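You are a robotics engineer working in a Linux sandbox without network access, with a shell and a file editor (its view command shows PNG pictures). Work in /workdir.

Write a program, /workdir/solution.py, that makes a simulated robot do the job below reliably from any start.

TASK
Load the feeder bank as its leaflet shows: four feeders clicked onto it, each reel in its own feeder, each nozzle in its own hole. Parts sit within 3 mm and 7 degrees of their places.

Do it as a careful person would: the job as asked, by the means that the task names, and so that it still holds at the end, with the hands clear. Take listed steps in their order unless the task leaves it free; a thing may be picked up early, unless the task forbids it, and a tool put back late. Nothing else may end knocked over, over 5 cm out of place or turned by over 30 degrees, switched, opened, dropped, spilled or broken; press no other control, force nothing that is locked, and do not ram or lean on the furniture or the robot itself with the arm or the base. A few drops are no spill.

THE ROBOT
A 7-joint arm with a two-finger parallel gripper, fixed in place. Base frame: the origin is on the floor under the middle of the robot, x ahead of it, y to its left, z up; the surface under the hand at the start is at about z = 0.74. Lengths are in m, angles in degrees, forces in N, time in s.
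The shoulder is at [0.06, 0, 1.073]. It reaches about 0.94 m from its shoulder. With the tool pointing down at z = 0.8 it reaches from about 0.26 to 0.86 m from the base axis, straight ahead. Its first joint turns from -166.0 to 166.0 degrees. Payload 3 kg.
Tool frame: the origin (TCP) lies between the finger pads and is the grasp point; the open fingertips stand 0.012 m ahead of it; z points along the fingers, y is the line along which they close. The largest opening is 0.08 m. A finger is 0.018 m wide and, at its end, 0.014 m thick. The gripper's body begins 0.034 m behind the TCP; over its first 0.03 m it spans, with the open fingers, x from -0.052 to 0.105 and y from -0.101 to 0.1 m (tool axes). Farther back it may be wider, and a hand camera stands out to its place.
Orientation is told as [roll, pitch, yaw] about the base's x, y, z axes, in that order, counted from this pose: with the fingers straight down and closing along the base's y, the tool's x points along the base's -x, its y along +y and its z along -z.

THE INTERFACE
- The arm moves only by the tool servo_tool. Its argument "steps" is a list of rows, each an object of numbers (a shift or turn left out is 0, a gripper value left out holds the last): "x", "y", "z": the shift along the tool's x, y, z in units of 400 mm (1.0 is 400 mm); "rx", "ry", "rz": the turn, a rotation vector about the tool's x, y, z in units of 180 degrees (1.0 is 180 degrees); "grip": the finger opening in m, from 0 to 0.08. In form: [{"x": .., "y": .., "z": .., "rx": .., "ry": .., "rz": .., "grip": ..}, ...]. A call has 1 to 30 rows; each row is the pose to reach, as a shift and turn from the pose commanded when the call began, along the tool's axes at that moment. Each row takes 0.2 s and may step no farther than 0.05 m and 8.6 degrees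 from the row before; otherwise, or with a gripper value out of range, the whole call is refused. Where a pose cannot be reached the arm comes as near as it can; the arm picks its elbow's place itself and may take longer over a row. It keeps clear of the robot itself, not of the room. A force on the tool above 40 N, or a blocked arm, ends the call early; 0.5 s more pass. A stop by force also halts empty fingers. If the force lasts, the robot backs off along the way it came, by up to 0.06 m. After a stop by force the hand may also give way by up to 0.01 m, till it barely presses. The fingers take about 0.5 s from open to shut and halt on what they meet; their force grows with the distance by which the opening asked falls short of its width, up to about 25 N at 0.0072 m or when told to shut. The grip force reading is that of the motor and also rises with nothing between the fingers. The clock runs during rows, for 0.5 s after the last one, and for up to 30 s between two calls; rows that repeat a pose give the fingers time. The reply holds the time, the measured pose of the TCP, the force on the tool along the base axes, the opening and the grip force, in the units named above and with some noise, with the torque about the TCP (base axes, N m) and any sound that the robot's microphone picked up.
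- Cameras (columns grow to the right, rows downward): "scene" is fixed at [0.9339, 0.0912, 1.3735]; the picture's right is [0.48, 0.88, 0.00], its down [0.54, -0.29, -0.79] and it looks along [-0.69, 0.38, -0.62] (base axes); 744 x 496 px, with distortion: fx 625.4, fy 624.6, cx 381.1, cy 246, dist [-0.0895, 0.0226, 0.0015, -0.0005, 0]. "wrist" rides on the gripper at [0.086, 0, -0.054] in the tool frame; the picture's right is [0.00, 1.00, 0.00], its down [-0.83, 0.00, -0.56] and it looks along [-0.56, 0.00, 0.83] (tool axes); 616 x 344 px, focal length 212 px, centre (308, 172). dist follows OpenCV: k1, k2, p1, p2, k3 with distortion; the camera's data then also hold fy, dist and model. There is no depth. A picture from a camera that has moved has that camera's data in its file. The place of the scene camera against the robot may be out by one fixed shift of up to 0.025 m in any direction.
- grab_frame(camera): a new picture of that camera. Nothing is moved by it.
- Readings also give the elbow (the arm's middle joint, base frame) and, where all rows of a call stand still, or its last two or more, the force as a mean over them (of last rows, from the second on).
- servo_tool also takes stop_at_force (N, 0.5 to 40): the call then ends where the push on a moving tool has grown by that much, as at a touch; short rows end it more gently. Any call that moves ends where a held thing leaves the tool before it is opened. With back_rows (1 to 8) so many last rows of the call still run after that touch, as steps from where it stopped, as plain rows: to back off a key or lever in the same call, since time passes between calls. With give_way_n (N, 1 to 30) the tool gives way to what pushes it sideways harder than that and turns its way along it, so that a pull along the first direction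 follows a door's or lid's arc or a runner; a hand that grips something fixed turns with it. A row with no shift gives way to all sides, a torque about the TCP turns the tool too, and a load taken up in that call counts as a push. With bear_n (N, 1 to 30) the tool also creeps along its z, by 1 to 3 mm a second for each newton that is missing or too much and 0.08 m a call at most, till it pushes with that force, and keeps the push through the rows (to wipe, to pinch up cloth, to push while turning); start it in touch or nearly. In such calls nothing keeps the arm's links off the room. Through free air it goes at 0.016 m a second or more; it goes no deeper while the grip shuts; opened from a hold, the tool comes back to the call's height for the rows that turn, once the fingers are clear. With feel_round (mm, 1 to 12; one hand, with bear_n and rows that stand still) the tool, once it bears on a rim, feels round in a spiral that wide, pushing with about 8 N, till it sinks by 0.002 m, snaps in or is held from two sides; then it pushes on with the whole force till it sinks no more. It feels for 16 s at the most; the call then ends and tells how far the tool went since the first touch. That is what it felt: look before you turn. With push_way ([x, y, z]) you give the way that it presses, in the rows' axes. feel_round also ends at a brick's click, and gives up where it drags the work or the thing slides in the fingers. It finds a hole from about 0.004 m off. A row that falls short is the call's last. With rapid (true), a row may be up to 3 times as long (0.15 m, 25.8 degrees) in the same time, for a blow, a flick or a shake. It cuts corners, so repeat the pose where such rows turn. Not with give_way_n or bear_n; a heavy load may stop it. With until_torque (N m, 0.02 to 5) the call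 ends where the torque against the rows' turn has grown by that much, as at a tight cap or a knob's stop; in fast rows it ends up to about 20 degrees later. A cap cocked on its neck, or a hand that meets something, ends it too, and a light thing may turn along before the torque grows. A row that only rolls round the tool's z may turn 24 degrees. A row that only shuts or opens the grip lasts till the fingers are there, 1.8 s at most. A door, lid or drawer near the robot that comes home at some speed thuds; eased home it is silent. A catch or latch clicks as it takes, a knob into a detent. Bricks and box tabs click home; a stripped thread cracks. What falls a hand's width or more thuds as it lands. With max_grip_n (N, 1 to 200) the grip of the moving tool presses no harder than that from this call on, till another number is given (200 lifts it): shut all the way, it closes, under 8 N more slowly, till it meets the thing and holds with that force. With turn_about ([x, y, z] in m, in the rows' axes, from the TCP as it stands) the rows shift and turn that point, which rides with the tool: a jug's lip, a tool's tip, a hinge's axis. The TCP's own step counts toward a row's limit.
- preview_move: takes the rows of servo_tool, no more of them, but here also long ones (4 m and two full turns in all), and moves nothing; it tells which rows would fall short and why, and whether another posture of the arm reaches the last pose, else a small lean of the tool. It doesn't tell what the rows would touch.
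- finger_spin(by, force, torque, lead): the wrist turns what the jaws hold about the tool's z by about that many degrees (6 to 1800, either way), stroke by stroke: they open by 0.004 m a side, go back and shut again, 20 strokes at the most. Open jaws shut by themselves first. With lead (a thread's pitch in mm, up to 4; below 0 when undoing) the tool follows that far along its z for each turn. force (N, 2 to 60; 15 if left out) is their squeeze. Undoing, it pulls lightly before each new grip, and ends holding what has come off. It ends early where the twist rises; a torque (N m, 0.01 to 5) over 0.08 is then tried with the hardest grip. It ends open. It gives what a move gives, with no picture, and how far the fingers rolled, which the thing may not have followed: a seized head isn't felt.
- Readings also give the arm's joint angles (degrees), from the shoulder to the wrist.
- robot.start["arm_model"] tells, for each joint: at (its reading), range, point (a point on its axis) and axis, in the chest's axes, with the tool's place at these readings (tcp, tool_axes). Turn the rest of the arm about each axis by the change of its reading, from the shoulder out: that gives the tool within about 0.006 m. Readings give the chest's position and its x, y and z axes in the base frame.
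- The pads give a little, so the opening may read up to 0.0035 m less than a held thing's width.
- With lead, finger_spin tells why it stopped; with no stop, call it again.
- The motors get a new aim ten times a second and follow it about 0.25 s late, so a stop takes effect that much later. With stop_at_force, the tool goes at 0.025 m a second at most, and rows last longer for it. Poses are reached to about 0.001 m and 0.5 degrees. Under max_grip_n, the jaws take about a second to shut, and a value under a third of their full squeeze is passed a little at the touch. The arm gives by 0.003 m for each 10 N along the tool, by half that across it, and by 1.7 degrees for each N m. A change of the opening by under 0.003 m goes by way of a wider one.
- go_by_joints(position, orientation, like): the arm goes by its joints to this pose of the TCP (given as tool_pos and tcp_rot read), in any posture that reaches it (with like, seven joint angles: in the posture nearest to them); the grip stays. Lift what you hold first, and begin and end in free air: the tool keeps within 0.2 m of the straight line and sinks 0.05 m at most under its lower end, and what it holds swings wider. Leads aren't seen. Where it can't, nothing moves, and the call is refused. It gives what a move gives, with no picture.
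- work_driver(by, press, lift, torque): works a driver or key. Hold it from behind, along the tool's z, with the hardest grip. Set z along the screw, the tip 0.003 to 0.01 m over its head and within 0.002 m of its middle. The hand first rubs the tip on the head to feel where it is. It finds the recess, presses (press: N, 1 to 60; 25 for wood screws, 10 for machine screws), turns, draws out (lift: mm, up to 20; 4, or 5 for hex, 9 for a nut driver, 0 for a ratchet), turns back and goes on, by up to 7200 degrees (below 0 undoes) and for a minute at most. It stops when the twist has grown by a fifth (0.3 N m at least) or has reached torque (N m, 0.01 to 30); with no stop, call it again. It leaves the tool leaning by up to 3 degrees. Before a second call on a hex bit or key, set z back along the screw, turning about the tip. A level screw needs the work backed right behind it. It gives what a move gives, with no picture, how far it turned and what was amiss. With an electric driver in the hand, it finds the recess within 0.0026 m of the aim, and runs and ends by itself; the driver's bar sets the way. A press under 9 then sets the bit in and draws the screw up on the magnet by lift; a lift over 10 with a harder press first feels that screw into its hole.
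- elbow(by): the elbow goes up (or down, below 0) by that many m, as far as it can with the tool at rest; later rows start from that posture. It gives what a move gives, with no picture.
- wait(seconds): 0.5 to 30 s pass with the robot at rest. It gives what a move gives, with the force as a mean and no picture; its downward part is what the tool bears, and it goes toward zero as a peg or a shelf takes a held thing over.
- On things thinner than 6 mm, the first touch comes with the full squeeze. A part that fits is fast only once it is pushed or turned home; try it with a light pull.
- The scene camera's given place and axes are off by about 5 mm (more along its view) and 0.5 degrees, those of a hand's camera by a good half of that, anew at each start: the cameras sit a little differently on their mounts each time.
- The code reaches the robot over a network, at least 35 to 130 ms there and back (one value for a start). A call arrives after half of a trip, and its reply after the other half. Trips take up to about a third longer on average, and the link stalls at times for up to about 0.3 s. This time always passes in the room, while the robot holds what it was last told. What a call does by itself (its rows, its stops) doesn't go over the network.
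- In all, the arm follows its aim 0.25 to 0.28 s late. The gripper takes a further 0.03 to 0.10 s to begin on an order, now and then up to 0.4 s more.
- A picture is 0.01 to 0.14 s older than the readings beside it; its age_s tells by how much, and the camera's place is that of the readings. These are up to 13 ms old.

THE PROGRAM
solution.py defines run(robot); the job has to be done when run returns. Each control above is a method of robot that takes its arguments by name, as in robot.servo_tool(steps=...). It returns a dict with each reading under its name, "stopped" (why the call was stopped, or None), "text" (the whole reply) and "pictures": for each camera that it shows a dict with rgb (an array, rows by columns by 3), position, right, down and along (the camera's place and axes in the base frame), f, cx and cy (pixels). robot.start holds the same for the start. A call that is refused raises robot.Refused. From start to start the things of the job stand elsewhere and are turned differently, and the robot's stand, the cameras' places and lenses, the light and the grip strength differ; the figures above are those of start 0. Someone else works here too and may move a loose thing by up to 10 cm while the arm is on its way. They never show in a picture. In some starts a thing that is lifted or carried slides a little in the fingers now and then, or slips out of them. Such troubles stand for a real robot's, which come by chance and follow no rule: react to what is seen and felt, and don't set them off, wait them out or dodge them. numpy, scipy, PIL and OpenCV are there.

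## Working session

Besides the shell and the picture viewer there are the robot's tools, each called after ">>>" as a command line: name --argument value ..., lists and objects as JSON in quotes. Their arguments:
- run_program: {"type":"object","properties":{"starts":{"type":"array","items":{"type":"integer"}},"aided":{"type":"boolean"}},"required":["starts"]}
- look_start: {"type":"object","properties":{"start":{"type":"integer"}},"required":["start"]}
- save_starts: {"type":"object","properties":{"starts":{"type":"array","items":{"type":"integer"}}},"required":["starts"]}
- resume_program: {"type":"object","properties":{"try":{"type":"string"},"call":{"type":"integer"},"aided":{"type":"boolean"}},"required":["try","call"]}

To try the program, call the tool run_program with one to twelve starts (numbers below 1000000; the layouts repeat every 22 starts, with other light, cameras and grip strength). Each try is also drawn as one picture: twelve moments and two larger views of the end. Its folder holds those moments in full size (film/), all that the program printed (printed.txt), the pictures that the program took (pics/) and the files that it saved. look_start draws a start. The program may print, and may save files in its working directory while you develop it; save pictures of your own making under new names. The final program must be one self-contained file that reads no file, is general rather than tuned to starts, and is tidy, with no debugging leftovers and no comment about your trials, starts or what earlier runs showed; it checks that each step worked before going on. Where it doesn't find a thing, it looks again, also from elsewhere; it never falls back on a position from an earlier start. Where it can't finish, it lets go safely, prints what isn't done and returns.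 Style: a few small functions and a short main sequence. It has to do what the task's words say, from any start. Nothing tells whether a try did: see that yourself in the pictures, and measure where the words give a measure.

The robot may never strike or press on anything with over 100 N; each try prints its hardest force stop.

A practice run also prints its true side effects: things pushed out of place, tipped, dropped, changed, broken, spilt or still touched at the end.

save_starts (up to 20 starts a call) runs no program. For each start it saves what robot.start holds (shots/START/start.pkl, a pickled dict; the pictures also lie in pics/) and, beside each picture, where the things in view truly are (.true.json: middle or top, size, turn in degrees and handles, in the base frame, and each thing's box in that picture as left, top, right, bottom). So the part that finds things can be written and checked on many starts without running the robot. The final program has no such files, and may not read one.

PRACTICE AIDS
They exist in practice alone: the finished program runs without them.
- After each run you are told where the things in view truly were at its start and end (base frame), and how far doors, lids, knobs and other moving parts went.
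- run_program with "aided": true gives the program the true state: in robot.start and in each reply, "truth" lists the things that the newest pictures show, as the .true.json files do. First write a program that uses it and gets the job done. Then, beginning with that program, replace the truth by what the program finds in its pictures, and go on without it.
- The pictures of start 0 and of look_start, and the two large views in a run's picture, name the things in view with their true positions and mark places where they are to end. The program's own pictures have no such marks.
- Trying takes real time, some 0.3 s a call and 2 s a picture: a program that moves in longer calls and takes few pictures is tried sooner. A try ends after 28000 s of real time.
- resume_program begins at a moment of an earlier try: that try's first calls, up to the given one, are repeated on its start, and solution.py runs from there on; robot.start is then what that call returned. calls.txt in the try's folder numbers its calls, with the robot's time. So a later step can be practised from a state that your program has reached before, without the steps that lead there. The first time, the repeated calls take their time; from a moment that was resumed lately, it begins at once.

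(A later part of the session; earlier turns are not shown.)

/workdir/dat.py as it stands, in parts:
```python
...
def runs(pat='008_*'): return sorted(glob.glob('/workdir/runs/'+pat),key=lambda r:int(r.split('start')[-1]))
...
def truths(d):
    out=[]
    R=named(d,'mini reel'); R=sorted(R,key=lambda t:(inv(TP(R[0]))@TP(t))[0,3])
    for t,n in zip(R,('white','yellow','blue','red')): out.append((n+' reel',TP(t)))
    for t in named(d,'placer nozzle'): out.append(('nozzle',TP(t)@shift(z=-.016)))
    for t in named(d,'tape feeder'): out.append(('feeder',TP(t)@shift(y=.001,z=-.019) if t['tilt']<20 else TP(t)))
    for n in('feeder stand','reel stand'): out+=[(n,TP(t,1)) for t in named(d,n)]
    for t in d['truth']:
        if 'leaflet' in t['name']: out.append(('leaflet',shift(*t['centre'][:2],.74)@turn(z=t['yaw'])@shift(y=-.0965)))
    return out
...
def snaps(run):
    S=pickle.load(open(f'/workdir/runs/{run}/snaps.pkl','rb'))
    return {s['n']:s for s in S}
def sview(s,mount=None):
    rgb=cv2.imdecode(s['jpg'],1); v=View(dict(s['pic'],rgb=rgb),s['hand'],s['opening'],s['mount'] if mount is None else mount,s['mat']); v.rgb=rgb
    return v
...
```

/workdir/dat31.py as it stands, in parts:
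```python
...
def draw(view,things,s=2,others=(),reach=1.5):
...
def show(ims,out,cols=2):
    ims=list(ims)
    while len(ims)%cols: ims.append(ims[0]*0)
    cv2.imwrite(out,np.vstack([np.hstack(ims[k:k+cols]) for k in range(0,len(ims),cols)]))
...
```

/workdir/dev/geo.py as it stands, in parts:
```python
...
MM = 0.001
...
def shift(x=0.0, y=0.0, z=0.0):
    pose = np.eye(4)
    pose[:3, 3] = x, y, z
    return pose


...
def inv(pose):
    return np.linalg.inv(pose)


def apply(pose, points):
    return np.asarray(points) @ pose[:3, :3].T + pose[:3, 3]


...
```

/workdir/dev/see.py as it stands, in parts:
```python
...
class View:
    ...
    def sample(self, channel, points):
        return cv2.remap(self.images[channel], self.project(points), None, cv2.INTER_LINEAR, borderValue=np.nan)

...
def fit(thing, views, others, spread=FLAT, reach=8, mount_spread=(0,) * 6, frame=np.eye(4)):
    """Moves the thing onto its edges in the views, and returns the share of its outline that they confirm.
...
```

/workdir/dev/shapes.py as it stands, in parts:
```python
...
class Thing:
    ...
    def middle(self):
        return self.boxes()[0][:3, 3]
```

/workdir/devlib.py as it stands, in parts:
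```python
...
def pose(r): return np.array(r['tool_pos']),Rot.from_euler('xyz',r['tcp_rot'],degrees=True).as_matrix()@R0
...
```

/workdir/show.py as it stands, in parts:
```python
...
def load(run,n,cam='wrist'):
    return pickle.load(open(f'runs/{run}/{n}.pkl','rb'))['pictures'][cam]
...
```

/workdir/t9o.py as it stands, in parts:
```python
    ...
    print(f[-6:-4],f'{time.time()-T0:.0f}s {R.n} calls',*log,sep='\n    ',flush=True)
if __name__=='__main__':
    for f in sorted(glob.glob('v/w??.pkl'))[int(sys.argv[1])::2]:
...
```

```bash
cd /workdir; for r in runs/047_*; do echo $r; grep 'INJECT\|TROUBLE\|odd\|PROP\|ASIDE\|SEARCH\|heard\|MOUNT' $r/log.txt | cut -c1-170; done
```

```text
runs/047_start76
  33   53.9 MOUNT feeder cost 0.9 w18 g[0 -5 41] lean 0/0 to [336 521 762] cpu60
  49  103.6 INJECTED DROP feeder [237 525 899] []
  54  103.6 TROUBLE mount the feeder is not between the fingers ['mount', 'bring', 'travel', 'jump', 'note']
  73  134.9 SEARCH feeder [237 530 858] missing [] ['0.50', '0.45', '0.56', '0.54'] cpu153
  92  188.0 SEARCHED feeder 0.50 [227.1 532.2 753.3] yaw-2.0 up[0.00 0.00 1.00] TRUE[-0.0 -0.2 -0.3] yaw-2.0 tilt0 cpu192
  92  188.0 SEARCHED feeder 0.45 [193.3 533.2 753.2] yaw-2.0 up[0.00 0.00 1.00] TRUE[-0.3 -0.2 -0.2] yaw-2.0 tilt0 cpu192
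  92  188.0 SEARCHED feeder 0.56 [149.8 569.8 767.1] yaw-5.1 up[0.99 0.00 -0.11] TRUE[0.1 0.4 1.0] yaw176.0 tilt97 cpu192
  92  188.0 SEARCHED feeder 0.54 [70.4 888.5 765.9] yaw-181.2 up[1.00 -0.02 -0.05] TRUE[8.2 315.1 47.1] yaw176.0 tilt97 cpu192
  92  188.0    odd tape feeder [0.13, 0.572, 0.765] 176.0 97 [0.753, 0.777]
  92  188.0    odd tape feeder [0.164, 0.534, 0.774] -2.0 14 [0.745, 0.802]
  92  188.0 ASIDE feeder cost 4.3 w45 g[6 -36 22] lean 8/85 to [403 369 816] cpu199
 107  233.2 TROUBLE pick the way in is blocked ['pick', 'enter']
 126  259.6 SEARCH feeder [150 570 767] missing [] ['0.49', '0.45', '0.43', '0.64'] cpu237
 140  307.0 SEARCHED feeder 0.49 [226.8 532.6 753.0] yaw-2.0 up[0.00 0.00 1.00] TRUE[0.2 0.4 0.0] yaw-2.0 tilt0 cpu271
 140  307.0 SEARCHED feeder 0.45 [193.1 533.8 753.0] yaw-1.8 up[0.00 0.00 1.00] TRUE[-0.1 -0.8 -0.0] yaw-2.0 tilt0 cpu271
 140  307.0 SEARCHED feeder 0.64 [148.1 570.0 761.3] yaw-6.8 up[1.00 0.00 0.01] TRUE[0.6 -0.3 0.2] yaw-107.0 tilt90 cpu271
 140  307.0 SEARCHED feeder 0.56 [159.3 534.1 751.7] yaw-1.6 up[0.00 -0.02 1.00] TRUE[-0.3 0.5 1.3] yaw-2.0 tilt0 cpu271
 140  307.0    odd tape feeder [0.129, 0.572, 0.762] -107.0 90 [0.753, 0.771]
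 140  307.0 ASIDE feeder cost 9.0 w45 g[11 62 22] lean 5/5 to [343 369 749] cpu276
 181  382.2 ASIDE feeder cost 5.2 w45 g[6 -36 22] lean 5/85 to [403 369 816] cpu284
 222  434.9 MOUNT feeder cost 0.7 w18 g[0 -5 41] lean 75/15 to [336 521 762] cpu285
 260  480.6    . servo [335.0 515.4 803.7] F [0.2 -0.2 -3.0] w 0.0175 ['heard: snap'] touch8 
 268  487.9 MOUNT feeder cost 1.8 w18 g[0 -5 45] lean 0/0 to [372 518 762] cpu288
 294  518.7    . servo [371.0 513.1 807.5] F [-1.0 0.3 0.0] w 0.0176 ['heard: snap'] stopped in row 7: it sank and bears again, or is held from two sides; the comman 
 298  523.7    . servo [371.0 513.1 807.5] F [0.6 -0.3 -0.4] w 0.0222 ['heard: pop']  
 303  527.4 MOUNT feeder cost 0.7 w18 g[0 -5 45] lean 1/0 to [300 524 762] cpu289
 336  561.5 MOUNT feeder cost 3.2 w18 g[0 15 45] lean 15/15 to [407 516 762] cpu290
 361  588.8    . servo [408.1 530.6 807.0] F [-0.8 -1.5 -1.8] w 0.0178 ['heard: snap'] touch8 
 364  592.2    . servo [408.0 530.5 806.9] F [-0.7 0.3 -1.0] w 0.0222 ['heard: pop']  
 375  604.8    . servo [335.2 516.4 816.4] F [-1.4 -0.7 0.7] w 0.0 ['heard: snap'] touch10 
 384  614.8    . servo [371.4 514.1 816.9] F [-0.6 0.2 0.2] w 0.0 ['heard: snap'] touch9 
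 393  625.0    . servo [299.7 519.0 816.4] F [-1.1 0.2 1.3] w 0.0 ['heard: snap'] touch9 
 396  627.9 MOUNT white reel cost 0.1 w11 g[0 0 41] lean 0/0 to [337 542 824] cpu291
 410  644.0 INJECTED DROP white reel [372 530 960] ['heard: thud']
 415  644.0 TROUBLE mount the white reel is not between the fingers ['mount', 'bring', 'travel', 'jump', 'note']
 434  676.8 SEARCH white reel [372 530 919] missing [] ['0.58'] cpu323
 448  723.9 SEARCHED white reel 0.57 [324.1 699.1 744.7] yaw-218.4 up[-1.00 -0.06 0.04] TRUE[-58.2 71.8 -209.8] yaw-2.0 tilt0 cpu343
 448  723.9 TROUBLE fill no white reel can be taken to its place ['fill']
 468  775.3 SEARCH white reel [372 530 919] missing [] ['0.54'] cpu377
 482  820.0 SEARCHED white reel 0.50 [445.8 507.9 792.8] yaw-182.3 up[-0.03 -0.02 1.00] TRUE[1.9 -1.0 -2.7] yaw-2.0 tilt0 cpu396
 482  820.0 MOUNT white reel cost 0.0 w11 g[0 0 41] lean 2/0 to [337 542 824] cpu396
 520  877.3 MOUNT blue reel cost 0.9 w11 g[0 0 41] lean 0/0 to [301 545 824] cpu397
 558  918.2 MOUNT yellow reel cost 0.7 w11 g[0 11 40] lean 15/15 to [408 537 824] cpu398
 594  957.4 MOUNT red reel cost 0.7 w11 g[0 0 41] lean 0/0 to [373 540 824] cpu398
 632  998.0 MOUNT green nozzle cost 0.8 w8 g[0 0 34] lean 2/0 to [323 430 751] cpu399
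 666 1033.6 MOUNT orange nozzle cost 2.3 w8 g[0 3 36] lean 20/20 to [371 426 751] cpu400
runs/047_start79
  37   54.8 MOUNT feeder cost 1.2 w18 g[0 -5 41] lean 0/0 to [389 431 762] cpu60
  71  125.8    . servo [388.4 434.2 803.2] F [1.8 0.6 -3.6] w 0.018 ['heard: snap'] stopped in row 10: it sank and bears again, or is held from two sides; the comma 
  80  134.1 MOUNT feeder cost 1.8 w18 g[0 -5 41] lean 0/0 to [354 424 762] cpu64
  98  156.9 INJECTED DROP feeder [216 487 900] []
 103  156.9 TROUBLE mount the feeder is not between the fingers ['mount', 'bring', 'travel', 'jump', 'note']
 125  193.4 SEARCH feeder [218 491 859] missing ['feeder'] ['0.43', '0.39', '0.35'] cpu155
 145  246.9 SEARCHED feeder 0.43 [237.3 502.0 753.2] yaw0.1 up[0.00 0.00 1.00] TRUE[-0.3 0.0 -0.2] yaw1.0 tilt0 cpu189
 145  246.9 SEARCHED feeder 0.35 [204.0 501.9 753.1] yaw0.5 up[0.00 0.00 1.00] TRUE[-1.0 -0.9 -0.1] yaw1.0 tilt0 cpu189
 145  246.9 SEARCHED feeder 0.47 [124.4 495.7 768.9] yaw-36.5 up[-0.89 0.28 0.36] TRUE[-0.9 1.0 0.7] yaw1.0 tilt71 cpu189
 145  246.9    odd tape feeder [0.138, 0.484, 0.777] 1.0 71 [0.737, 0.817]
 145  246.9 ASIDE feeder cost 8.9 w45 g[-6 -36 22] lean 30/85 to [228 351 816] cpu194
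 187  320.2 MOUNT feeder cost 3.7 w18 g[0 -45 45] lean 60/30 to [354 424 762] cpu196
 233  378.1    . servo [345.5 476.2 806.0] F [0.7 -0.1 1.7] w 0.0177 ['heard: pop'] stopped in row 10: it sank and bears again, or is held from two sides; the comma 
 245  398.4 TROUBLE mount the feeder does not go in ['mount', 'insert']
 335  491.4 SEARCH feeder [225 355 831] missing [] ['0.43', '0.40', '0.35', '0.45'] cpu254
 355  545.5 SEARCHED feeder 0.43 [237.4 502.0 753.1] yaw0.0 up[0.00 0.00 1.00] TRUE[-0.4 -0.0 -0.1] yaw1.0 tilt0 cpu284
 355  545.5 SEARCHED feeder 0.45 [225.7 356.8 817.7] yaw-178.3 up[0.00 -1.00 -0.01] TRUE[0.4 1.5 0.2] yaw-31.0 tilt90 cpu284
 375  597.3    odd tape feeder [0.236, 0.373, 0.816] -31.0 90 [0.74, 0.892]
 375  597.3 MOUNT feeder cost 4.3 w18 g[0 -45 41] lean 75/15 to [354 423 762] cpu304
 430  725.0 TROUBLE mount the feeder does not go in ['mount', 'insert']
 480  783.5 SEARCH feeder [226 357 830] missing [] ['0.44', '0.41', '0.36', '0.46'] cpu354
 500  836.6 SEARCHED feeder 0.44 [237.4 501.7 753.0] yaw-0.2 up[0.00 0.00 1.00] TRUE[-0.3 0.3 -0.0] yaw1.0 tilt0 cpu388
 500  836.6 SEARCHED feeder 0.46 [226.8 357.6 817.1] yaw-199.2 up[0.00 -1.00 -0.01] TRUE[0.9 0.8 0.8] yaw-32.0 tilt90 cpu388
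 520  889.1    odd tape feeder [0.238, 0.374, 0.816] -32.0 90 [0.74, 0.892]
 520  889.1 MOUNT feeder cost 4.3 w18 g[0 -45 45] lean 61/30 to [354 424 762] cpu411
 541  937.4 TROUBLE mount the feeder is not between the fingers ['mount', 'bring', 'travel', 'jump', 'note']
 564  969.2 SEARCH feeder [238 360 881] missing [] ['0.43', '0.40', '0.36', '0.60'] cpu457
 584 1022.3 SEARCHED feeder 0.43 [237.5 502.2 753.1] yaw-0.1 up[0.00 0.00 1.00] TRUE[-0.5 -0.2 -0.1] yaw1.0 tilt0 cpu495
 584 1022.3 SEARCHED feeder 0.60 [162.3 383.2 757.1] yaw-152.7 up[-1.00 -0.08 -0.02] TRUE[-0.4 1.1 1.0] yaw91.0 tilt93 cpu495
 604 1074.8    odd tape feeder [0.145, 0.373, 0.757] 91.0 93 [0.739, 0.775]
 604 1074.8 ASIDE feeder cost 9.6 w45 g[-13 -67 22] lean 25/60 to [299 602 816] cpu521
 647 1144.5 MOUNT feeder cost 5.2 w18 g[0 -45 45] lean 75/15 to [354 424 762] cpu523
 656 1156.4 TROUBLE pick the feeder is not where it should be ['pick', 'confirm']
 678 1186.4 SEARCH feeder [297 602 816] missing [] ['0.43', '0.40', '0.37', '0.39'] cpu576
 692 1234.0 SEARCHED feeder 0.43 [237.7 502.4 752.9] yaw-0.2 up[0.00 -0.00 1.00] TRUE[-0.6 -0.4 0.1] yaw1.0 tilt0 cpu622
 692 1234.0 SEARCHED feeder 0.39 [291.8 601.8 815.9] yaw-4.5 up[-0.00 -1.00 -0.01] TRUE[0.5 -0.4 0.9] yaw180.0 tilt90 cpu622
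 714 1289.1    odd tape feeder [0.291, 0.582, 0.816] 180.0 90 [0.74, 0.892]
 714 1289.1 MOUNT feeder cost 5.2 w18 g[0 -45 45] lean 61/30 to [354 423 762] cpu644
 759 1359.8 MOUNT feeder cost 3.4 w18 g[0 15 41] lean 15/15 to [425 438 762] cpu647
 798 1402.5 MOUNT feeder cost 2.3 w18 g[0 -5 45] lean 0/0 to [319 416 762] cpu649
 846 1488.5    . servo [317.8 420.1 806.1] F [1.2 0.4 -2.6] w 0.0178 ['heard: snap'] stopped in row 10: it sank and bears again, or is held from two sides; the comma 
 861 1504.4    . servo [387.9 435.5 816.7] F [-0.4 -0.3 0.2] w 0.0001 ['heard: snap'] touch9 
 879 1523.4    . servo [423.8 442.3 816.9] F [-0.2 -0.6 -0.3] w 0.0001 ['heard: snap'] touch9 
 906 1553.3    . servo [353.4 427.5 816.1] F [-0.4 -0.8 0.7] w 0.0001 ['heard: snap'] touch13 
 909 1555.9 MOUNT white reel cost 0.1 w11 g[0 0 41] lean 0/0 to [394 410 824] cpu651
 946 1591.6 MOUNT blue reel cost 0.3 w11 g[0 0 41] lean 0/0 to [429 417 824] cpu651
 961 1606.8 INJECTED DROP blue reel [512 476 966] ['heard: thud']
 966 1606.8 TROUBLE mount the blue reel is not between the fingers ['mount', 'bring', 'travel', 'jump', 'note']
 986 1638.5 SEARCH blue reel [512 476 925] missing [] ['0.58'] cpu679
1000 1681.2 SEARCHED blue reel 0.68 [483.2 522.0 763.9] yaw5.1 up[-0.96 -0.02 0.27] TRUE[0.5 1.1 -1.3] yaw-174.0 tilt107 cpu704
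1000 1681.2    odd mini reel [0.482, 0.523, 0.763] -174.0 107 [0.734, 0.791]
1000 1681.2    odd mini reel [0.394, 0.408, 0.824] 11.0 5 [0.77, 0.878]
1000 1681.2 ASIDE blue reel cost 6.7 w46 g[-6 29 8] lean 28/0 to [149 670 791] cpu709
1041 1758.3 MOUNT blue reel cost 0.1 w11 g[0 0 41] lean 0/0 to [429 417 824] cpu709
1083 1802.3 MOUNT yellow reel cost 0.7 w11 g[0 11 40] lean 14/15 to [323 396 824] cpu711
1124 1843.2 MOUNT red reel cost 0.7 w11 g[0 0 41] lean 1/0 to [358 403 824] cpu712
1158 1878.8    . servo [357.5 403.4 863.8] F [1.2 1.0 0.0] w 0.0107 ['heard: pop']  
1180 1901.9    . servo [359.0 403.0 886.3] F [-0.3 0.7 0.2] w 0.0 ['heard: snap'] touch10 
1183 1904.4 MOUNT green nozzle cost 4.6 w8 g[-5 3 37] lean 40/40 to [377 523 752] cpu716
1221 1944.2 MOUNT orange nozzle cost 2.8 w8 g[-2 -1 36] lean 20/20 to [330 514 752] cpu719
1285 2015.3    odd mini reel [0.429, 0.415, 0.824] -169.0 127 [0.754, 0.894]
1285 2015.3    odd mini reel [0.394, 0.408, 0.824] 12.0 5 [0.77, 0.878]
```

```bash
cd /workdir && awk '$1>=145 && $1<=335 || $1>=375 && $1<=440 || $1>=520 && $1<=545 || $1>=604 && $1<=660 || $1>=714 && $1<=760' runs/047_start79/log.txt | cut -c1-175
```

```text
 145  246.9 SEARCHED feeder 0.43 [237.3 502.0 753.2] yaw0.1 up[0.00 0.00 1.00] TRUE[-0.3 0.0 -0.2] yaw1.0 tilt0 cpu189
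 145  246.9 SEARCHED feeder 0.35 [204.0 501.9 753.1] yaw0.5 up[0.00 0.00 1.00] TRUE[-1.0 -0.9 -0.1] yaw1.0 tilt0 cpu189
 145  246.9 SEARCHED feeder 0.47 [124.4 495.7 768.9] yaw-36.5 up[-0.89 0.28 0.36] TRUE[-0.9 1.0 0.7] yaw1.0 tilt71 cpu189
 145  246.9 SURVEY 10 views; missing [] cpu189 banb:0.77 leal:0.82 fees:0.63 rees:0.67 feef:0.43 feef:0.39 feef:0.35 whir:0.53 blur:0.55 yelr:0.63 redr:0.67 gren:0.64 oran:0.8
 145  246.9    odd tape feeder [0.138, 0.484, 0.777] 1.0 71 [0.737, 0.817]
 145  246.9 ASIDE feeder cost 8.9 w45 g[-6 -36 22] lean 30/85 to [228 351 816] cpu194
 150  282.8    fit feeder  0.49/225 [0.0 0.4 -0.2] [0.7 -0.2 -0.3] TRUE[-0.9 0.8 0.9] yaw1.0 tilt71
 168  302.0    fit feeder hand 0.47/106 [0.3 -1.2 -0.5] [0.1 0.0 -1.3] TRUE[-1.4 1.9 0.9] yaw-32.0 tilt89
 179  313.6    . servo [233.7 374.5 852.9] F [-0.2 0.8 0.1] w 0.046 [] touch14 
 187  320.2    fit feeder  0.42/202 [-1.6 0.1 0.4] [-0.0 0.7 -0.0] TRUE[-0.3 -0.1 0.4] yaw-32.0 tilt90
 187  320.2 MOUNT feeder cost 3.7 w18 g[0 -45 45] lean 60/30 to [354 424 762] cpu196
 199  334.9    fit feeder  0.54/250 [0.1 -0.0 1.9] [0.0 0.1 0.0] TRUE[-0.4 -0.1 -1.5] yaw-32.0 tilt90
 216  353.6    fit feeder hand 0.63/137 [-0.0 0.1 7.9] [0.7 -0.0 -0.0] TRUE[0.2 15.2 0.4] yaw-168.0 tilt0
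 217  354.6    fit bank  0.76/71 [0.2 -0.1 0.0] [-0.0 -0.0 -0.0] TRUE[-0.1 0.2 0.3] yaw-168.0 tilt0
 223  359.5    . go_by [345.4 468.0 806.0] F [-0.3 -1.0 6.2] w 0.0177 []  
 224  362.1    . servo [346.6 466.9 806.0] F [0.0 0.1 -1.2] w 0.0177 [] stopped in row 10: it sank and bears again, or is held from two sides; the comma 
 225  363.5    . servo [346.6 467.0 806.0] F [-0.8 -0.9 -0.1] w 0.0177 [] touch4 
 231  368.6    . go_by [343.9 471.6 805.9] F [0.0 -1.3 4.6] w 0.0177 []  
 232  370.1    . servo [343.9 471.9 805.9] F [-0.6 -0.1 -0.2] w 0.0177 [] touch4 
 233  378.1    . servo [345.5 476.2 806.0] F [0.7 -0.1 1.7] w 0.0177 ['heard: pop'] stopped in row 10: it sank and bears again, or is held from two sides; the comma 
 234  379.7    . servo [345.3 476.4 806.0] F [-0.8 -1.1 0.7] w 0.0177 [] touch5 
 241  385.7    . go_by [345.9 463.6 806.1] F [-0.8 -2.4 3.9] w 0.0177 []  
 242  387.2    . servo [345.7 463.9 806.1] F [-0.5 0.3 0.7] w 0.0177 [] touch5 
 243  395.7    . servo [349.3 466.2 806.0] F [1.1 -1.3 3.0] w 0.0177 [] stopped in row 10: it sank and bears again, or is held from two sides; the comma 
 244  397.2    . servo [347.8 466.7 806.0] F [-2.2 -0.7 1.3] w 0.0177 [] touch5 
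 245  398.4 TROUBLE mount the feeder does not go in ['mount', 'insert']
 245  398.4 LET GO feeder
 254  409.4    fit feeder hand 0.52/130 [0.0 0.0 3.3] [0.0 0.0 0.0] TRUE[-0.3 14.7 -1.6] yaw-31.0 tilt90
 264  417.6    . go_by [246.9 386.8 875.2] F [-0.3 -1.2 8.9] w 0.0177 []  
 274  425.7    . go_by [247.4 385.9 875.2] F [-0.7 -0.1 7.8] w 0.0177 []  
 284  433.9    . go_by [246.1 387.3 875.2] F [-0.7 -0.6 8.3] w 0.0177 []  
 294  441.8    . go_by [248.7 385.7 875.5] F [1.4 0.2 5.9] w 0.0177 []  
 304  450.2    . go_by [244.7 387.7 875.6] F [-0.9 0.3 7.8] w 0.0177 []  
 306  455.4    . servo [244.8 387.5 875.6] F [-0.2 0.3 -0.1] w 0.0177 [] touch19 
 335  491.4 SEARCH feeder [225 355 831] missing [] ['0.43', '0.40', '0.35', '0.45'] cpu254
 375  597.3 SURVEY 16 views; missing [] cpu301 banb:0.75 leal:0.81 fees:0.68 rees:0.67 feef:0.43 feef:0.40 whir:0.51 blur:0.63 yelr:0.66 redr:0.66 gren:0.68 oran:0.83 feef:0.4
 375  597.3    odd tape feeder [0.236, 0.373, 0.816] -31.0 90 [0.74, 0.892]
 375  597.3 MOUNT feeder cost 4.3 w18 g[0 -45 41] lean 75/15 to [354 423 762] cpu304
 386  632.8    fit feeder  0.50/222 [0.0 -0.0 0.4] [-0.0 0.4 0.0] TRUE[0.3 1.6 -0.2] yaw-31.0 tilt90
 403  651.6    fit feeder hand 0.65/109 [-0.0 -0.2 7.1] [-0.5 -0.0 -0.0] TRUE[0.7 13.7 1.5] yaw-168.0 tilt1
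 404  652.6    fit bank  0.80/76 [0.4 -0.1 -0.1] [-0.0 -0.0 -0.1] TRUE[-0.1 -0.2 0.4] yaw-168.0 tilt0
 410  657.5    . go_by [345.6 467.9 803.2] F [-1.0 -2.6 7.6] w 0.0178 []  
 411  674.3    . servo [344.5 469.6 803.3] F [0.5 -2.6 6.6] w 0.0178 []  
 412  675.8    . servo [344.6 469.6 803.4] F [0.4 -1.1 1.7] w 0.0178 [] touch5 
 419  681.7    . go_by [344.2 471.8 803.1] F [-1.7 -2.4 6.5] w 0.0178 []  
 420  698.5    . servo [343.4 473.4 803.2] F [0.5 -2.6 6.2] w 0.0178 []  
 421  700.2    . servo [343.4 473.4 803.3] F [-0.4 -1.1 2.0] w 0.0178 [] touch6 
 427  705.3    . go_by [346.2 463.5 803.1] F [-1.3 -3.5 6.3] w 0.0178 []  
 428  722.1    . servo [345.2 464.8 803.1] F [-1.1 -2.1 6.9] w 0.0178 []  
 429  723.8    . servo [345.2 465.0 803.1] F [0.1 0.4 2.1] w 0.0178 [] touch5 
 430  725.0 TROUBLE mount the feeder does not go in ['mount', 'insert']
 430  725.0 LET GO feeder
 439  735.8    fit feeder hand 0.45/104 [-0.0 0.8 3.1] [2.1 0.0 -0.0] TRUE[-0.1 13.8 -2.1] yaw-32.0 tilt89
 520  889.1 SURVEY 16 views; missing [] cpu408 banb:0.75 leal:0.82 fees:0.67 rees:0.67 feef:0.44 feef:0.41 whir:0.57 blur:0.56 yelr:0.65 redr:0.64 gren:0.66 oran:0.82 feef:0.4
 520  889.1    odd tape feeder [0.238, 0.374, 0.816] -32.0 90 [0.74, 0.892]
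 520  889.1 MOUNT feeder cost 4.3 w18 g[0 -45 45] lean 61/30 to [354 424 762] cpu411
 530  925.9    fit feeder  0.52/257 [-0.2 -0.0 1.0] [0.0 0.7 0.0] TRUE[0.8 0.9 -0.2] yaw-32.0 tilt90
 541  937.4    . go_by [257.8 399.5 926.9] F [0.2 0.3 0.9] w 0.0 [] the held thing left the tool; the commanded pose is now the measured one posture off 27
 541  937.4 TROUBLE mount the feeder is not between the fingers ['mount', 'bring', 'travel', 'jump', 'note']
 541  937.4 LET GO None
 604 1074.8 SURVEY 16 views; missing [] cpu514 banb:0.74 leal:0.82 fees:0.61 rees:0.67 feef:0.43 feef:0.40 whir:0.54 blur:0.57 yelr:0.66 redr:0.65 gren:0.66 oran:0.84 feef:0.6
 604 1074.8    odd tape feeder [0.145, 0.373, 0.757] 91.0 93 [0.739, 0.775]
 604 1074.8 ASIDE feeder cost 9.6 w45 g[-13 -67 22] lean 25/60 to [299 602 816] cpu521
 610 1107.6    fit feeder  0.67/176 [-0.1 0.8 0.4] [1.0 0.1 0.0] TRUE[-0.3 0.6 0.6] yaw91.0 tilt93
 628 1126.8    fit feeder hand 0.44/131 [4.8 1.1 -0.3] [0.1 -0.0 -5.2] TRUE[-2.3 -0.3 0.7] yaw179.0 tilt89
 639 1138.0    . servo [312.2 580.1 885.1] F [0.0 -0.2 -0.5] w 0.0458 [] touch12 
 647 1144.5    fit feeder  0.29/160 [2.7 -0.0 -0.2] [-0.0 0.1 0.0] TRUE[5.8 0.0 1.5] yaw180.0 tilt90
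 647 1144.5 MOUNT feeder cost 5.2 w18 g[0 -45 45] lean 75/15 to [354 424 762] cpu523
 656 1156.4    fit feeder  0.43/268 [4.2 0.0 1.8] [-0.0 1.7 0.0] TRUE[1.0 0.0 -0.3] yaw180.0 tilt90
 656 1156.4 TROUBLE pick the feeder is not where it should be ['pick', 'confirm']
 656 1156.4 LET GO None
 714 1289.1 SURVEY 15 views; missing [] cpu641 banb:0.74 leal:0.82 fees:0.68 rees:0.67 feef:0.43 feef:0.40 whir:0.53 blur:0.56 yelr:0.65 redr:0.66 gren:0.66 oran:0.71 feef:0.3
 714 1289.1    odd tape feeder [0.291, 0.582, 0.816] 180.0 90 [0.74, 0.892]
 714 1289.1 MOUNT feeder cost 5.2 w18 g[0 -45 45] lean 61/30 to [354 423 762] cpu644
 724 1325.1    fit feeder  0.45/247 [0.4 -0.0 1.8] [0.0 -0.2 -0.0] TRUE[0.3 -0.4 -1.0] yaw180.0 tilt90
 743 1345.5    fit feeder hand 0.73/158 [-0.1 0.8 -0.9] [0.8 -0.0 0.1] TRUE[0.2 -0.9 0.2] yaw-168.0 tilt1
 744 1346.5    fit bank  0.78/71 [0.2 -0.3 -0.1] [-0.0 -0.0 0.1] TRUE[-0.2 -0.0 0.2] yaw-168.0 tilt0
 751 1353.3    . servo [345.3 467.6 809.1] F [0.3 -0.4 0.1] w 0.0179 [] touch6 
 759 1359.8    fit feeder  0.66/254 [0.1 -0.4 0.1] [0.0 -0.0 0.0] TRUE[-0.2 -0.2 1.1] yaw-168.0 tilt1
 759 1359.8 MOUNT feeder cost 3.4 w18 g[0 15 41] lean 15/15 to [425 438 762] cpu647
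```

```bash
cd /workdir && cat > t49.py <<'E'
from dat import *
def cases(pats):
    for pat in pats:
      for r in runs(pat):
        run=r.split('/')[-1]
        try: S=snaps(run)
        except Exception: continue
        for l in open(r+'/log.txt'):
            w=l.split()
            if len(w)>4 and w[2]=='fit' and 'hand' in w[3:6] and int(w[0]) in S:
                s=S[int(w[0])]; name=' '.join(w[3:w.index('hand')])
                c=[Thing(n,P) for n,P in s['things'] if n==name]
                if not c or not s['truth']: continue
                t=min(c,key=lambda t:np.linalg.norm(t.middle()-s['hand'][:3,3])); yield run,s,t
def error(s,t):
    key={"feeder":"tape feeder","nozzle":"placer nozzle"}[t.kind]; c=apply(t.pose,{"feeder":[0,0,.019],"nozzle":[0,0,.016]}[t.kind])
    ts=[x['centre'] for x in s['truth'] if x['name']==key]
    return min([np.linalg.norm(x-c) for x in ts],default=np.nan)/MM
if __name__=='__main__':
  out=[]
  for run,s,t in cases(sys.argv[2:]):
    v=sview(s); H=s['hand']; rows=[]
    for x,z in itertools.product((0,-12,12),(0,12)):
        seen=Thing(t.name,H@shift(x*MM,0,z*MM)@inv(H)@t.pose); fit(seen,[v],[],(6,.5,6,.3,8,.3),10,frame=H)
        rows.append((seen.support,error(s,seen),seen.in_view,np.linalg.norm(seen.middle()-t.middle())/MM))
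    out.append((run,s['n'],t.name,round(s['opening']*1000),error(s,t),np.array(rows)))
  pickle.dump(out,open(sys.argv[1],'wb'))
E
python3 t49.py v/r1.pkl '031_*' '047_*' & python3 t49.py v/r2.pkl '039_*' '019_*' ; wait
cat > t50.py <<'E'
import pickle,numpy as np
np.set_printoptions(precision=2,suppress=True,linewidth=200)
R=pickle.load(open('v/r1.pkl','rb'))+pickle.load(open('v/r2.pkl','rb')); print(len(R))
for run,n,name,w,e0,rows in R:
    old=rows[0,1] if rows[0,0]>.55 and rows[0,3]>2.5 else e0; k=(rows[:,0]+np.r_[.05,[0]*5]).argmax(); new=rows[k,1] if rows[k,0]>.55 and rows[k,3]>2.5 else e0
    if max(old,new,e0)>3 or k: print(run,n,name,w,f'e0 {e0:.1f} old {old:.1f} new {new:.1f}',rows[:,0],rows[:,1].round())
E
python3 t50.py
```

```text
207
031_start52 118 feeder 18 e0 7.3 old 0.4 new 0.4 [0.67 0.67 0.45 0.67 0.42 0.39] [ 0.  0.  8.  0. 11. 12.]
031_start52 154 feeder 46 e0 0.2 old 4.3 new 4.3 [0.63 0.41 0.43 0.28 0.48 0.45] [ 4.  9.  5. 17.  8. 13.]
031_start53 101 feeder 42 e0 1.8 old 6.2 new 12.3 [0.58 0.58 0.59 0.6  0.66 0.66] [ 6.  7.  9. 12.  7. 12.]
031_start54 155 feeder 18 e0 1.5 old 3.6 new 3.6 [0.64 0.56 0.52 0.38 0.49 0.47] [ 4.  7. 10. 12.  8. 11.]
031_start55 107 feeder 18 e0 5.1 old 0.9 new 0.9 [0.64 0.59 0.37 0.45 0.42 0.45] [ 1.  7. 12. 13.  9. 10.]
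031_start57 181 feeder 18 e0 0.7 old 7.0 new 7.0 [0.62 0.41 0.42 0.33 0.5  0.39] [ 7.  8. 11. 13. 13. 13.]
031_start58 87 feeder 18 e0 5.3 old 5.3 new 5.3 [0.55 0.52 0.4  0.52 0.54 0.39] [0. 2. 7. 2. 0. 9.]
031_start58 121 feeder 18 e0 5.9 old 5.9 new 5.9 [0.59 0.53 0.47 0.54 0.41 0.36] [ 4.  2.  5.  1. 12. 12.]
031_start62 82 green nozzle 8 e0 0.4 old 0.4 new 0.4 [0.35 0.08 0.02 0.41 0.   0.01] [ 0. 12. 12. 17. 12. 17.]
031_start62 144 feeder 42 e0 1.3 old 4.0 new 4.0 [0.72 0.69 0.58 0.58 0.68 0.69] [ 4.  5.  8.  8. 12. 15.]
031_start62 571 green nozzle 15 e0 0.4 old 0.4 new 0.4 [0.13 0.03 0.19 0.29 0.1  0.04] [ 2. 11. 10. 17. 10. 17.]
031_start62 656 green nozzle 14 e0 4.4 old 4.4 new 4.4 [0.2  0.06 0.14 0.14 0.01 0.04] [ 5. 15.  7. 15. 16. 20.]
031_start62 674 green nozzle 14 e0 4.0 old 4.0 new 4.0 [0.18 0.1  0.04 0.22 0.1  0.04] [ 5. 13.  8. 13. 18. 17.]
031_start62 733 green nozzle 15 e0 0.4 old 0.4 new 0.4 [0.23 0.12 0.23 0.32 0.11 0.03] [ 1. 10. 13. 17. 10. 17.]
031_start63 128 feeder 18 e0 4.6 old 2.3 new 2.3 [0.6  0.57 0.49 0.45 0.41 0.37] [ 2.  2. 11. 11. 11. 14.]
047_start76 162 feeder 42 e0 2.3 old 2.3 new 2.3 [0.34 0.44 0.45 0.39 0.34 0.32] [ 3.  9. 13. 14. 10. 14.]
047_start79 216 feeder 18 e0 17.3 old 15.2 new 0.7 [0.63 0.73 0.62 0.46 0.74 0.73] [15.  2. 25. 23.  1.  1.]
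047_start79 254 feeder 18 e0 14.8 old 14.8 new 0.4 [0.52 0.55 0.49 0.5  0.54 0.58] [15.  2. 25. 21.  5.  0.]
047_start79 403 feeder 18 e0 16.1 old 13.8 new 13.8 [0.65 0.55 0.63 0.55 0.69 0.64] [14.  7. 26. 24.  2.  8.]
047_start79 439 feeder 18 e0 14.1 old 14.1 new 14.1 [0.45 0.45 0.42 0.47 0.51 0.52] [14.  9. 26. 23.  3.  0.]
047_start79 782 feeder 18 e0 3.1 old 3.1 new 3.1 [0.2  0.28 0.08 0.28 0.3  0.23] [ 8.  5. 15. 16. 11. 17.]
047_start79 820 feeder 18 e0 0.8 old 7.3 new 7.3 [0.6  0.59 0.43 0.31 0.5  0.55] [ 7.  8.  9. 11. 12.  8.]
039_start77 241 feeder 18 e0 4.1 old 0.8 new 0.8 [0.65 0.41 0.46 0.5  0.38 0.37] [ 1. 10.  5. 10. 14. 17.]
039_start78 579 green nozzle 15 e0 0.8 old 0.8 new 0.8 [0.18 0.17 0.15 0.25 0.1  0.1 ] [ 0.  9. 10. 16. 12. 18.]
039_start79 288 feeder 18 e0 5.2 old 2.0 new 2.0 [0.58 0.5  0.46 0.49 0.53 0.54] [ 2.  5. 11.  8. 13. 11.]
039_start79 401 feeder 46 e0 3.5 old 3.5 new 3.5 [0.31 0.19 0.2  0.2  0.21 0.19] [ 8.  5.  8. 13. 13. 11.]
039_start79 464 feeder 18 e0 7.1 old 1.4 new 1.4 [0.69 0.69 0.63 0.67 0.69 0.64] [ 1.  1. 14.  6.  3. 10.]
039_start81 169 feeder 18 e0 3.6 old 0.2 new 0.2 [0.65 0.65 0.64 0.64 0.67 0.48] [ 0.  0.  0.  0.  0. 17.]
019_start46 231 feeder 18 e0 1.4 old 1.4 new 1.4 [0.35 0.26 0.26 0.23 0.48 0.31] [ 4.  3. 11. 13. 10. 10.]
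019_start46 416 green nozzle 8 e0 1.0 old 1.0 new 1.0 [0.4  0.14 0.1  0.46 0.07 0.03] [ 2. 12. 15. 18. 10. 16.]
019_start47 396 green nozzle 8 e0 0.6 old 0.6 new 0.6 [0.25 0.08 0.09 0.3  0.19 0.11] [ 1. 11. 11. 17. 11. 18.]
```

```bash
cd /workdir && cat > t51.py <<'E'
from t49 import *
want=[a.split(':') for a in sys.argv[1:]]; ims=[]
for pat,n in want:
  for run,s,t in cases([pat]):
    if s['n']==int(n):
        v=sview(s); seen=Thing(t.name,t.pose); fit(seen,[v],[],(6,.5,6,.3,8,.3),10,frame=s['hand']); ims.append(draw(v,[seen],2)[:,250:1000])
show(ims,'v/a.png',2)
E
python3 t51.py 047_start79:216 047_start79:820 031_start57:181 031_start58:121
```

```text
(no output)
```

View /workdir/v/a.png

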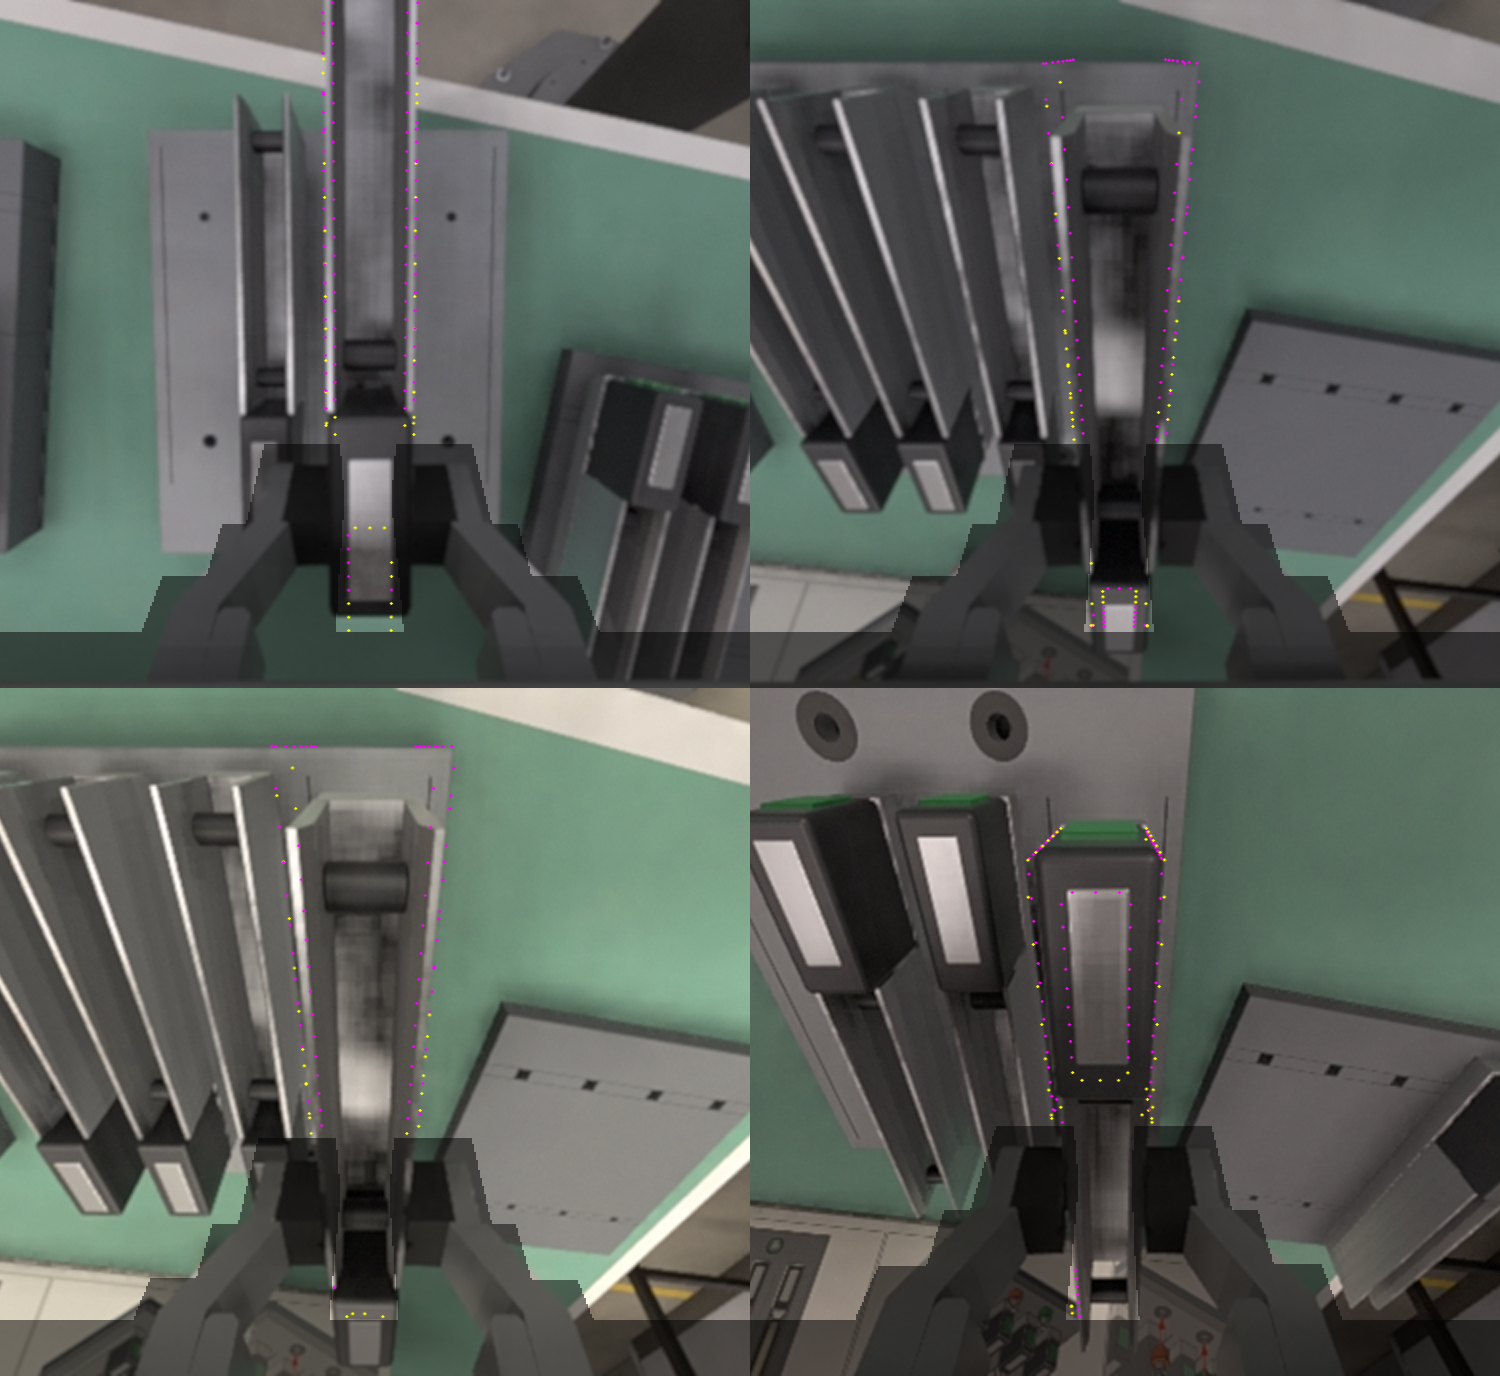

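```bash
cd /workdir && cat > t52.py <<'E'
from t49 import *
C=[(run,s,t) for run,s,t in cases(['031_*','039_*','047_*']) if t.kind=='feeder' and s['opening']<.02 and error(s,t)<.9]
print(len(C)); Y,Z=np.meshgrid(np.arange(-85,85,.2),np.arange(55,-10,-.2)); acc=[]; 
# gradient along the mid-plane, seen from each eye: intersect rays by accumulating the profile on the plane x=0
import matplotlib
E
cat > t52.py <<'E'
from t49 import *
C=[(run,s,t) for run,s,t in cases(['031_*','039_*','047_*']) if t.kind=='feeder' and s['opening']<.02 and error(s,t)<.9]
print(len(C)); Y,Z=np.meshgrid(np.arange(-85,85,.2),np.arange(55,-10,-.2)); G={}
for run,s,t in C:
    v=sview(s); eye=apply(inv(t.pose),v.pose[:3,3])/MM; key=tuple((eye[1:]/12).round())
    G.setdefault(key,[]).append(np.nanmean([v.sample('light',apply(t.pose,np.stack([0*Y+x,Y,Z],-1)*MM)) for x in (-2,0,2)],0))
print({k:len(g) for k,g in G.items()})
M=[np.nanmedian(g,0) for g in G.values()]
E=np.nansum([np.clip(np.hypot(*np.gradient(m))*8,0,1) for m in M],0)
im=(E/E.max()*255).astype('u1'); im2=np.clip(np.nan_to_num(np.nanmean(M,0),nan=-5)*60+290,0,255).astype('u1')
im=cv2.cvtColor(np.vstack([im,im2]),cv2.COLOR_GRAY2BGR)
for y in range(-80,81,20): cv2.line(im,(int((y+85)*5),0),(int((y+85)*5),10),(0,0,255)); cv2.putText(im,str(y),(int((y+85)*5),22),0,.4,(0,0,255))
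for z in range(0,51,10): cv2.line(im,(0,(55-z)*5),(10,(55-z)*5),(0,0,255)); cv2.putText(im,str(z),(12,(55-z)*5),0,.4,(0,0,255))
cv2.imwrite('v/a.png',cv2.resize(im,None,fx=1.6,fy=1.6))
E
python3 t52.py 2>/dev/null
```

```text
37
{(np.float64(-7.0), np.float64(7.0)): 2, (np.float64(-10.0), np.float64(6.0)): 2, (np.float64(-9.0), np.float64(6.0)): 2, (np.float64(-8.0), np.float64(8.0)): 20, (np.float64(-5.0), np.float64(10.0)): 3, (np.float64(7.0), np.float64(8.0)): 2, (np.float64(-7.0), np.float64(8.0)): 2, (np.float64(-9.0), np.float64(4.0)): 1, (np.float64(-8.0), np.float64(6.0)): 1, (np.float64(0.0), np.float64(12.0)): 1, (np.float64(7.0), np.float64(9.0)): 1}
```

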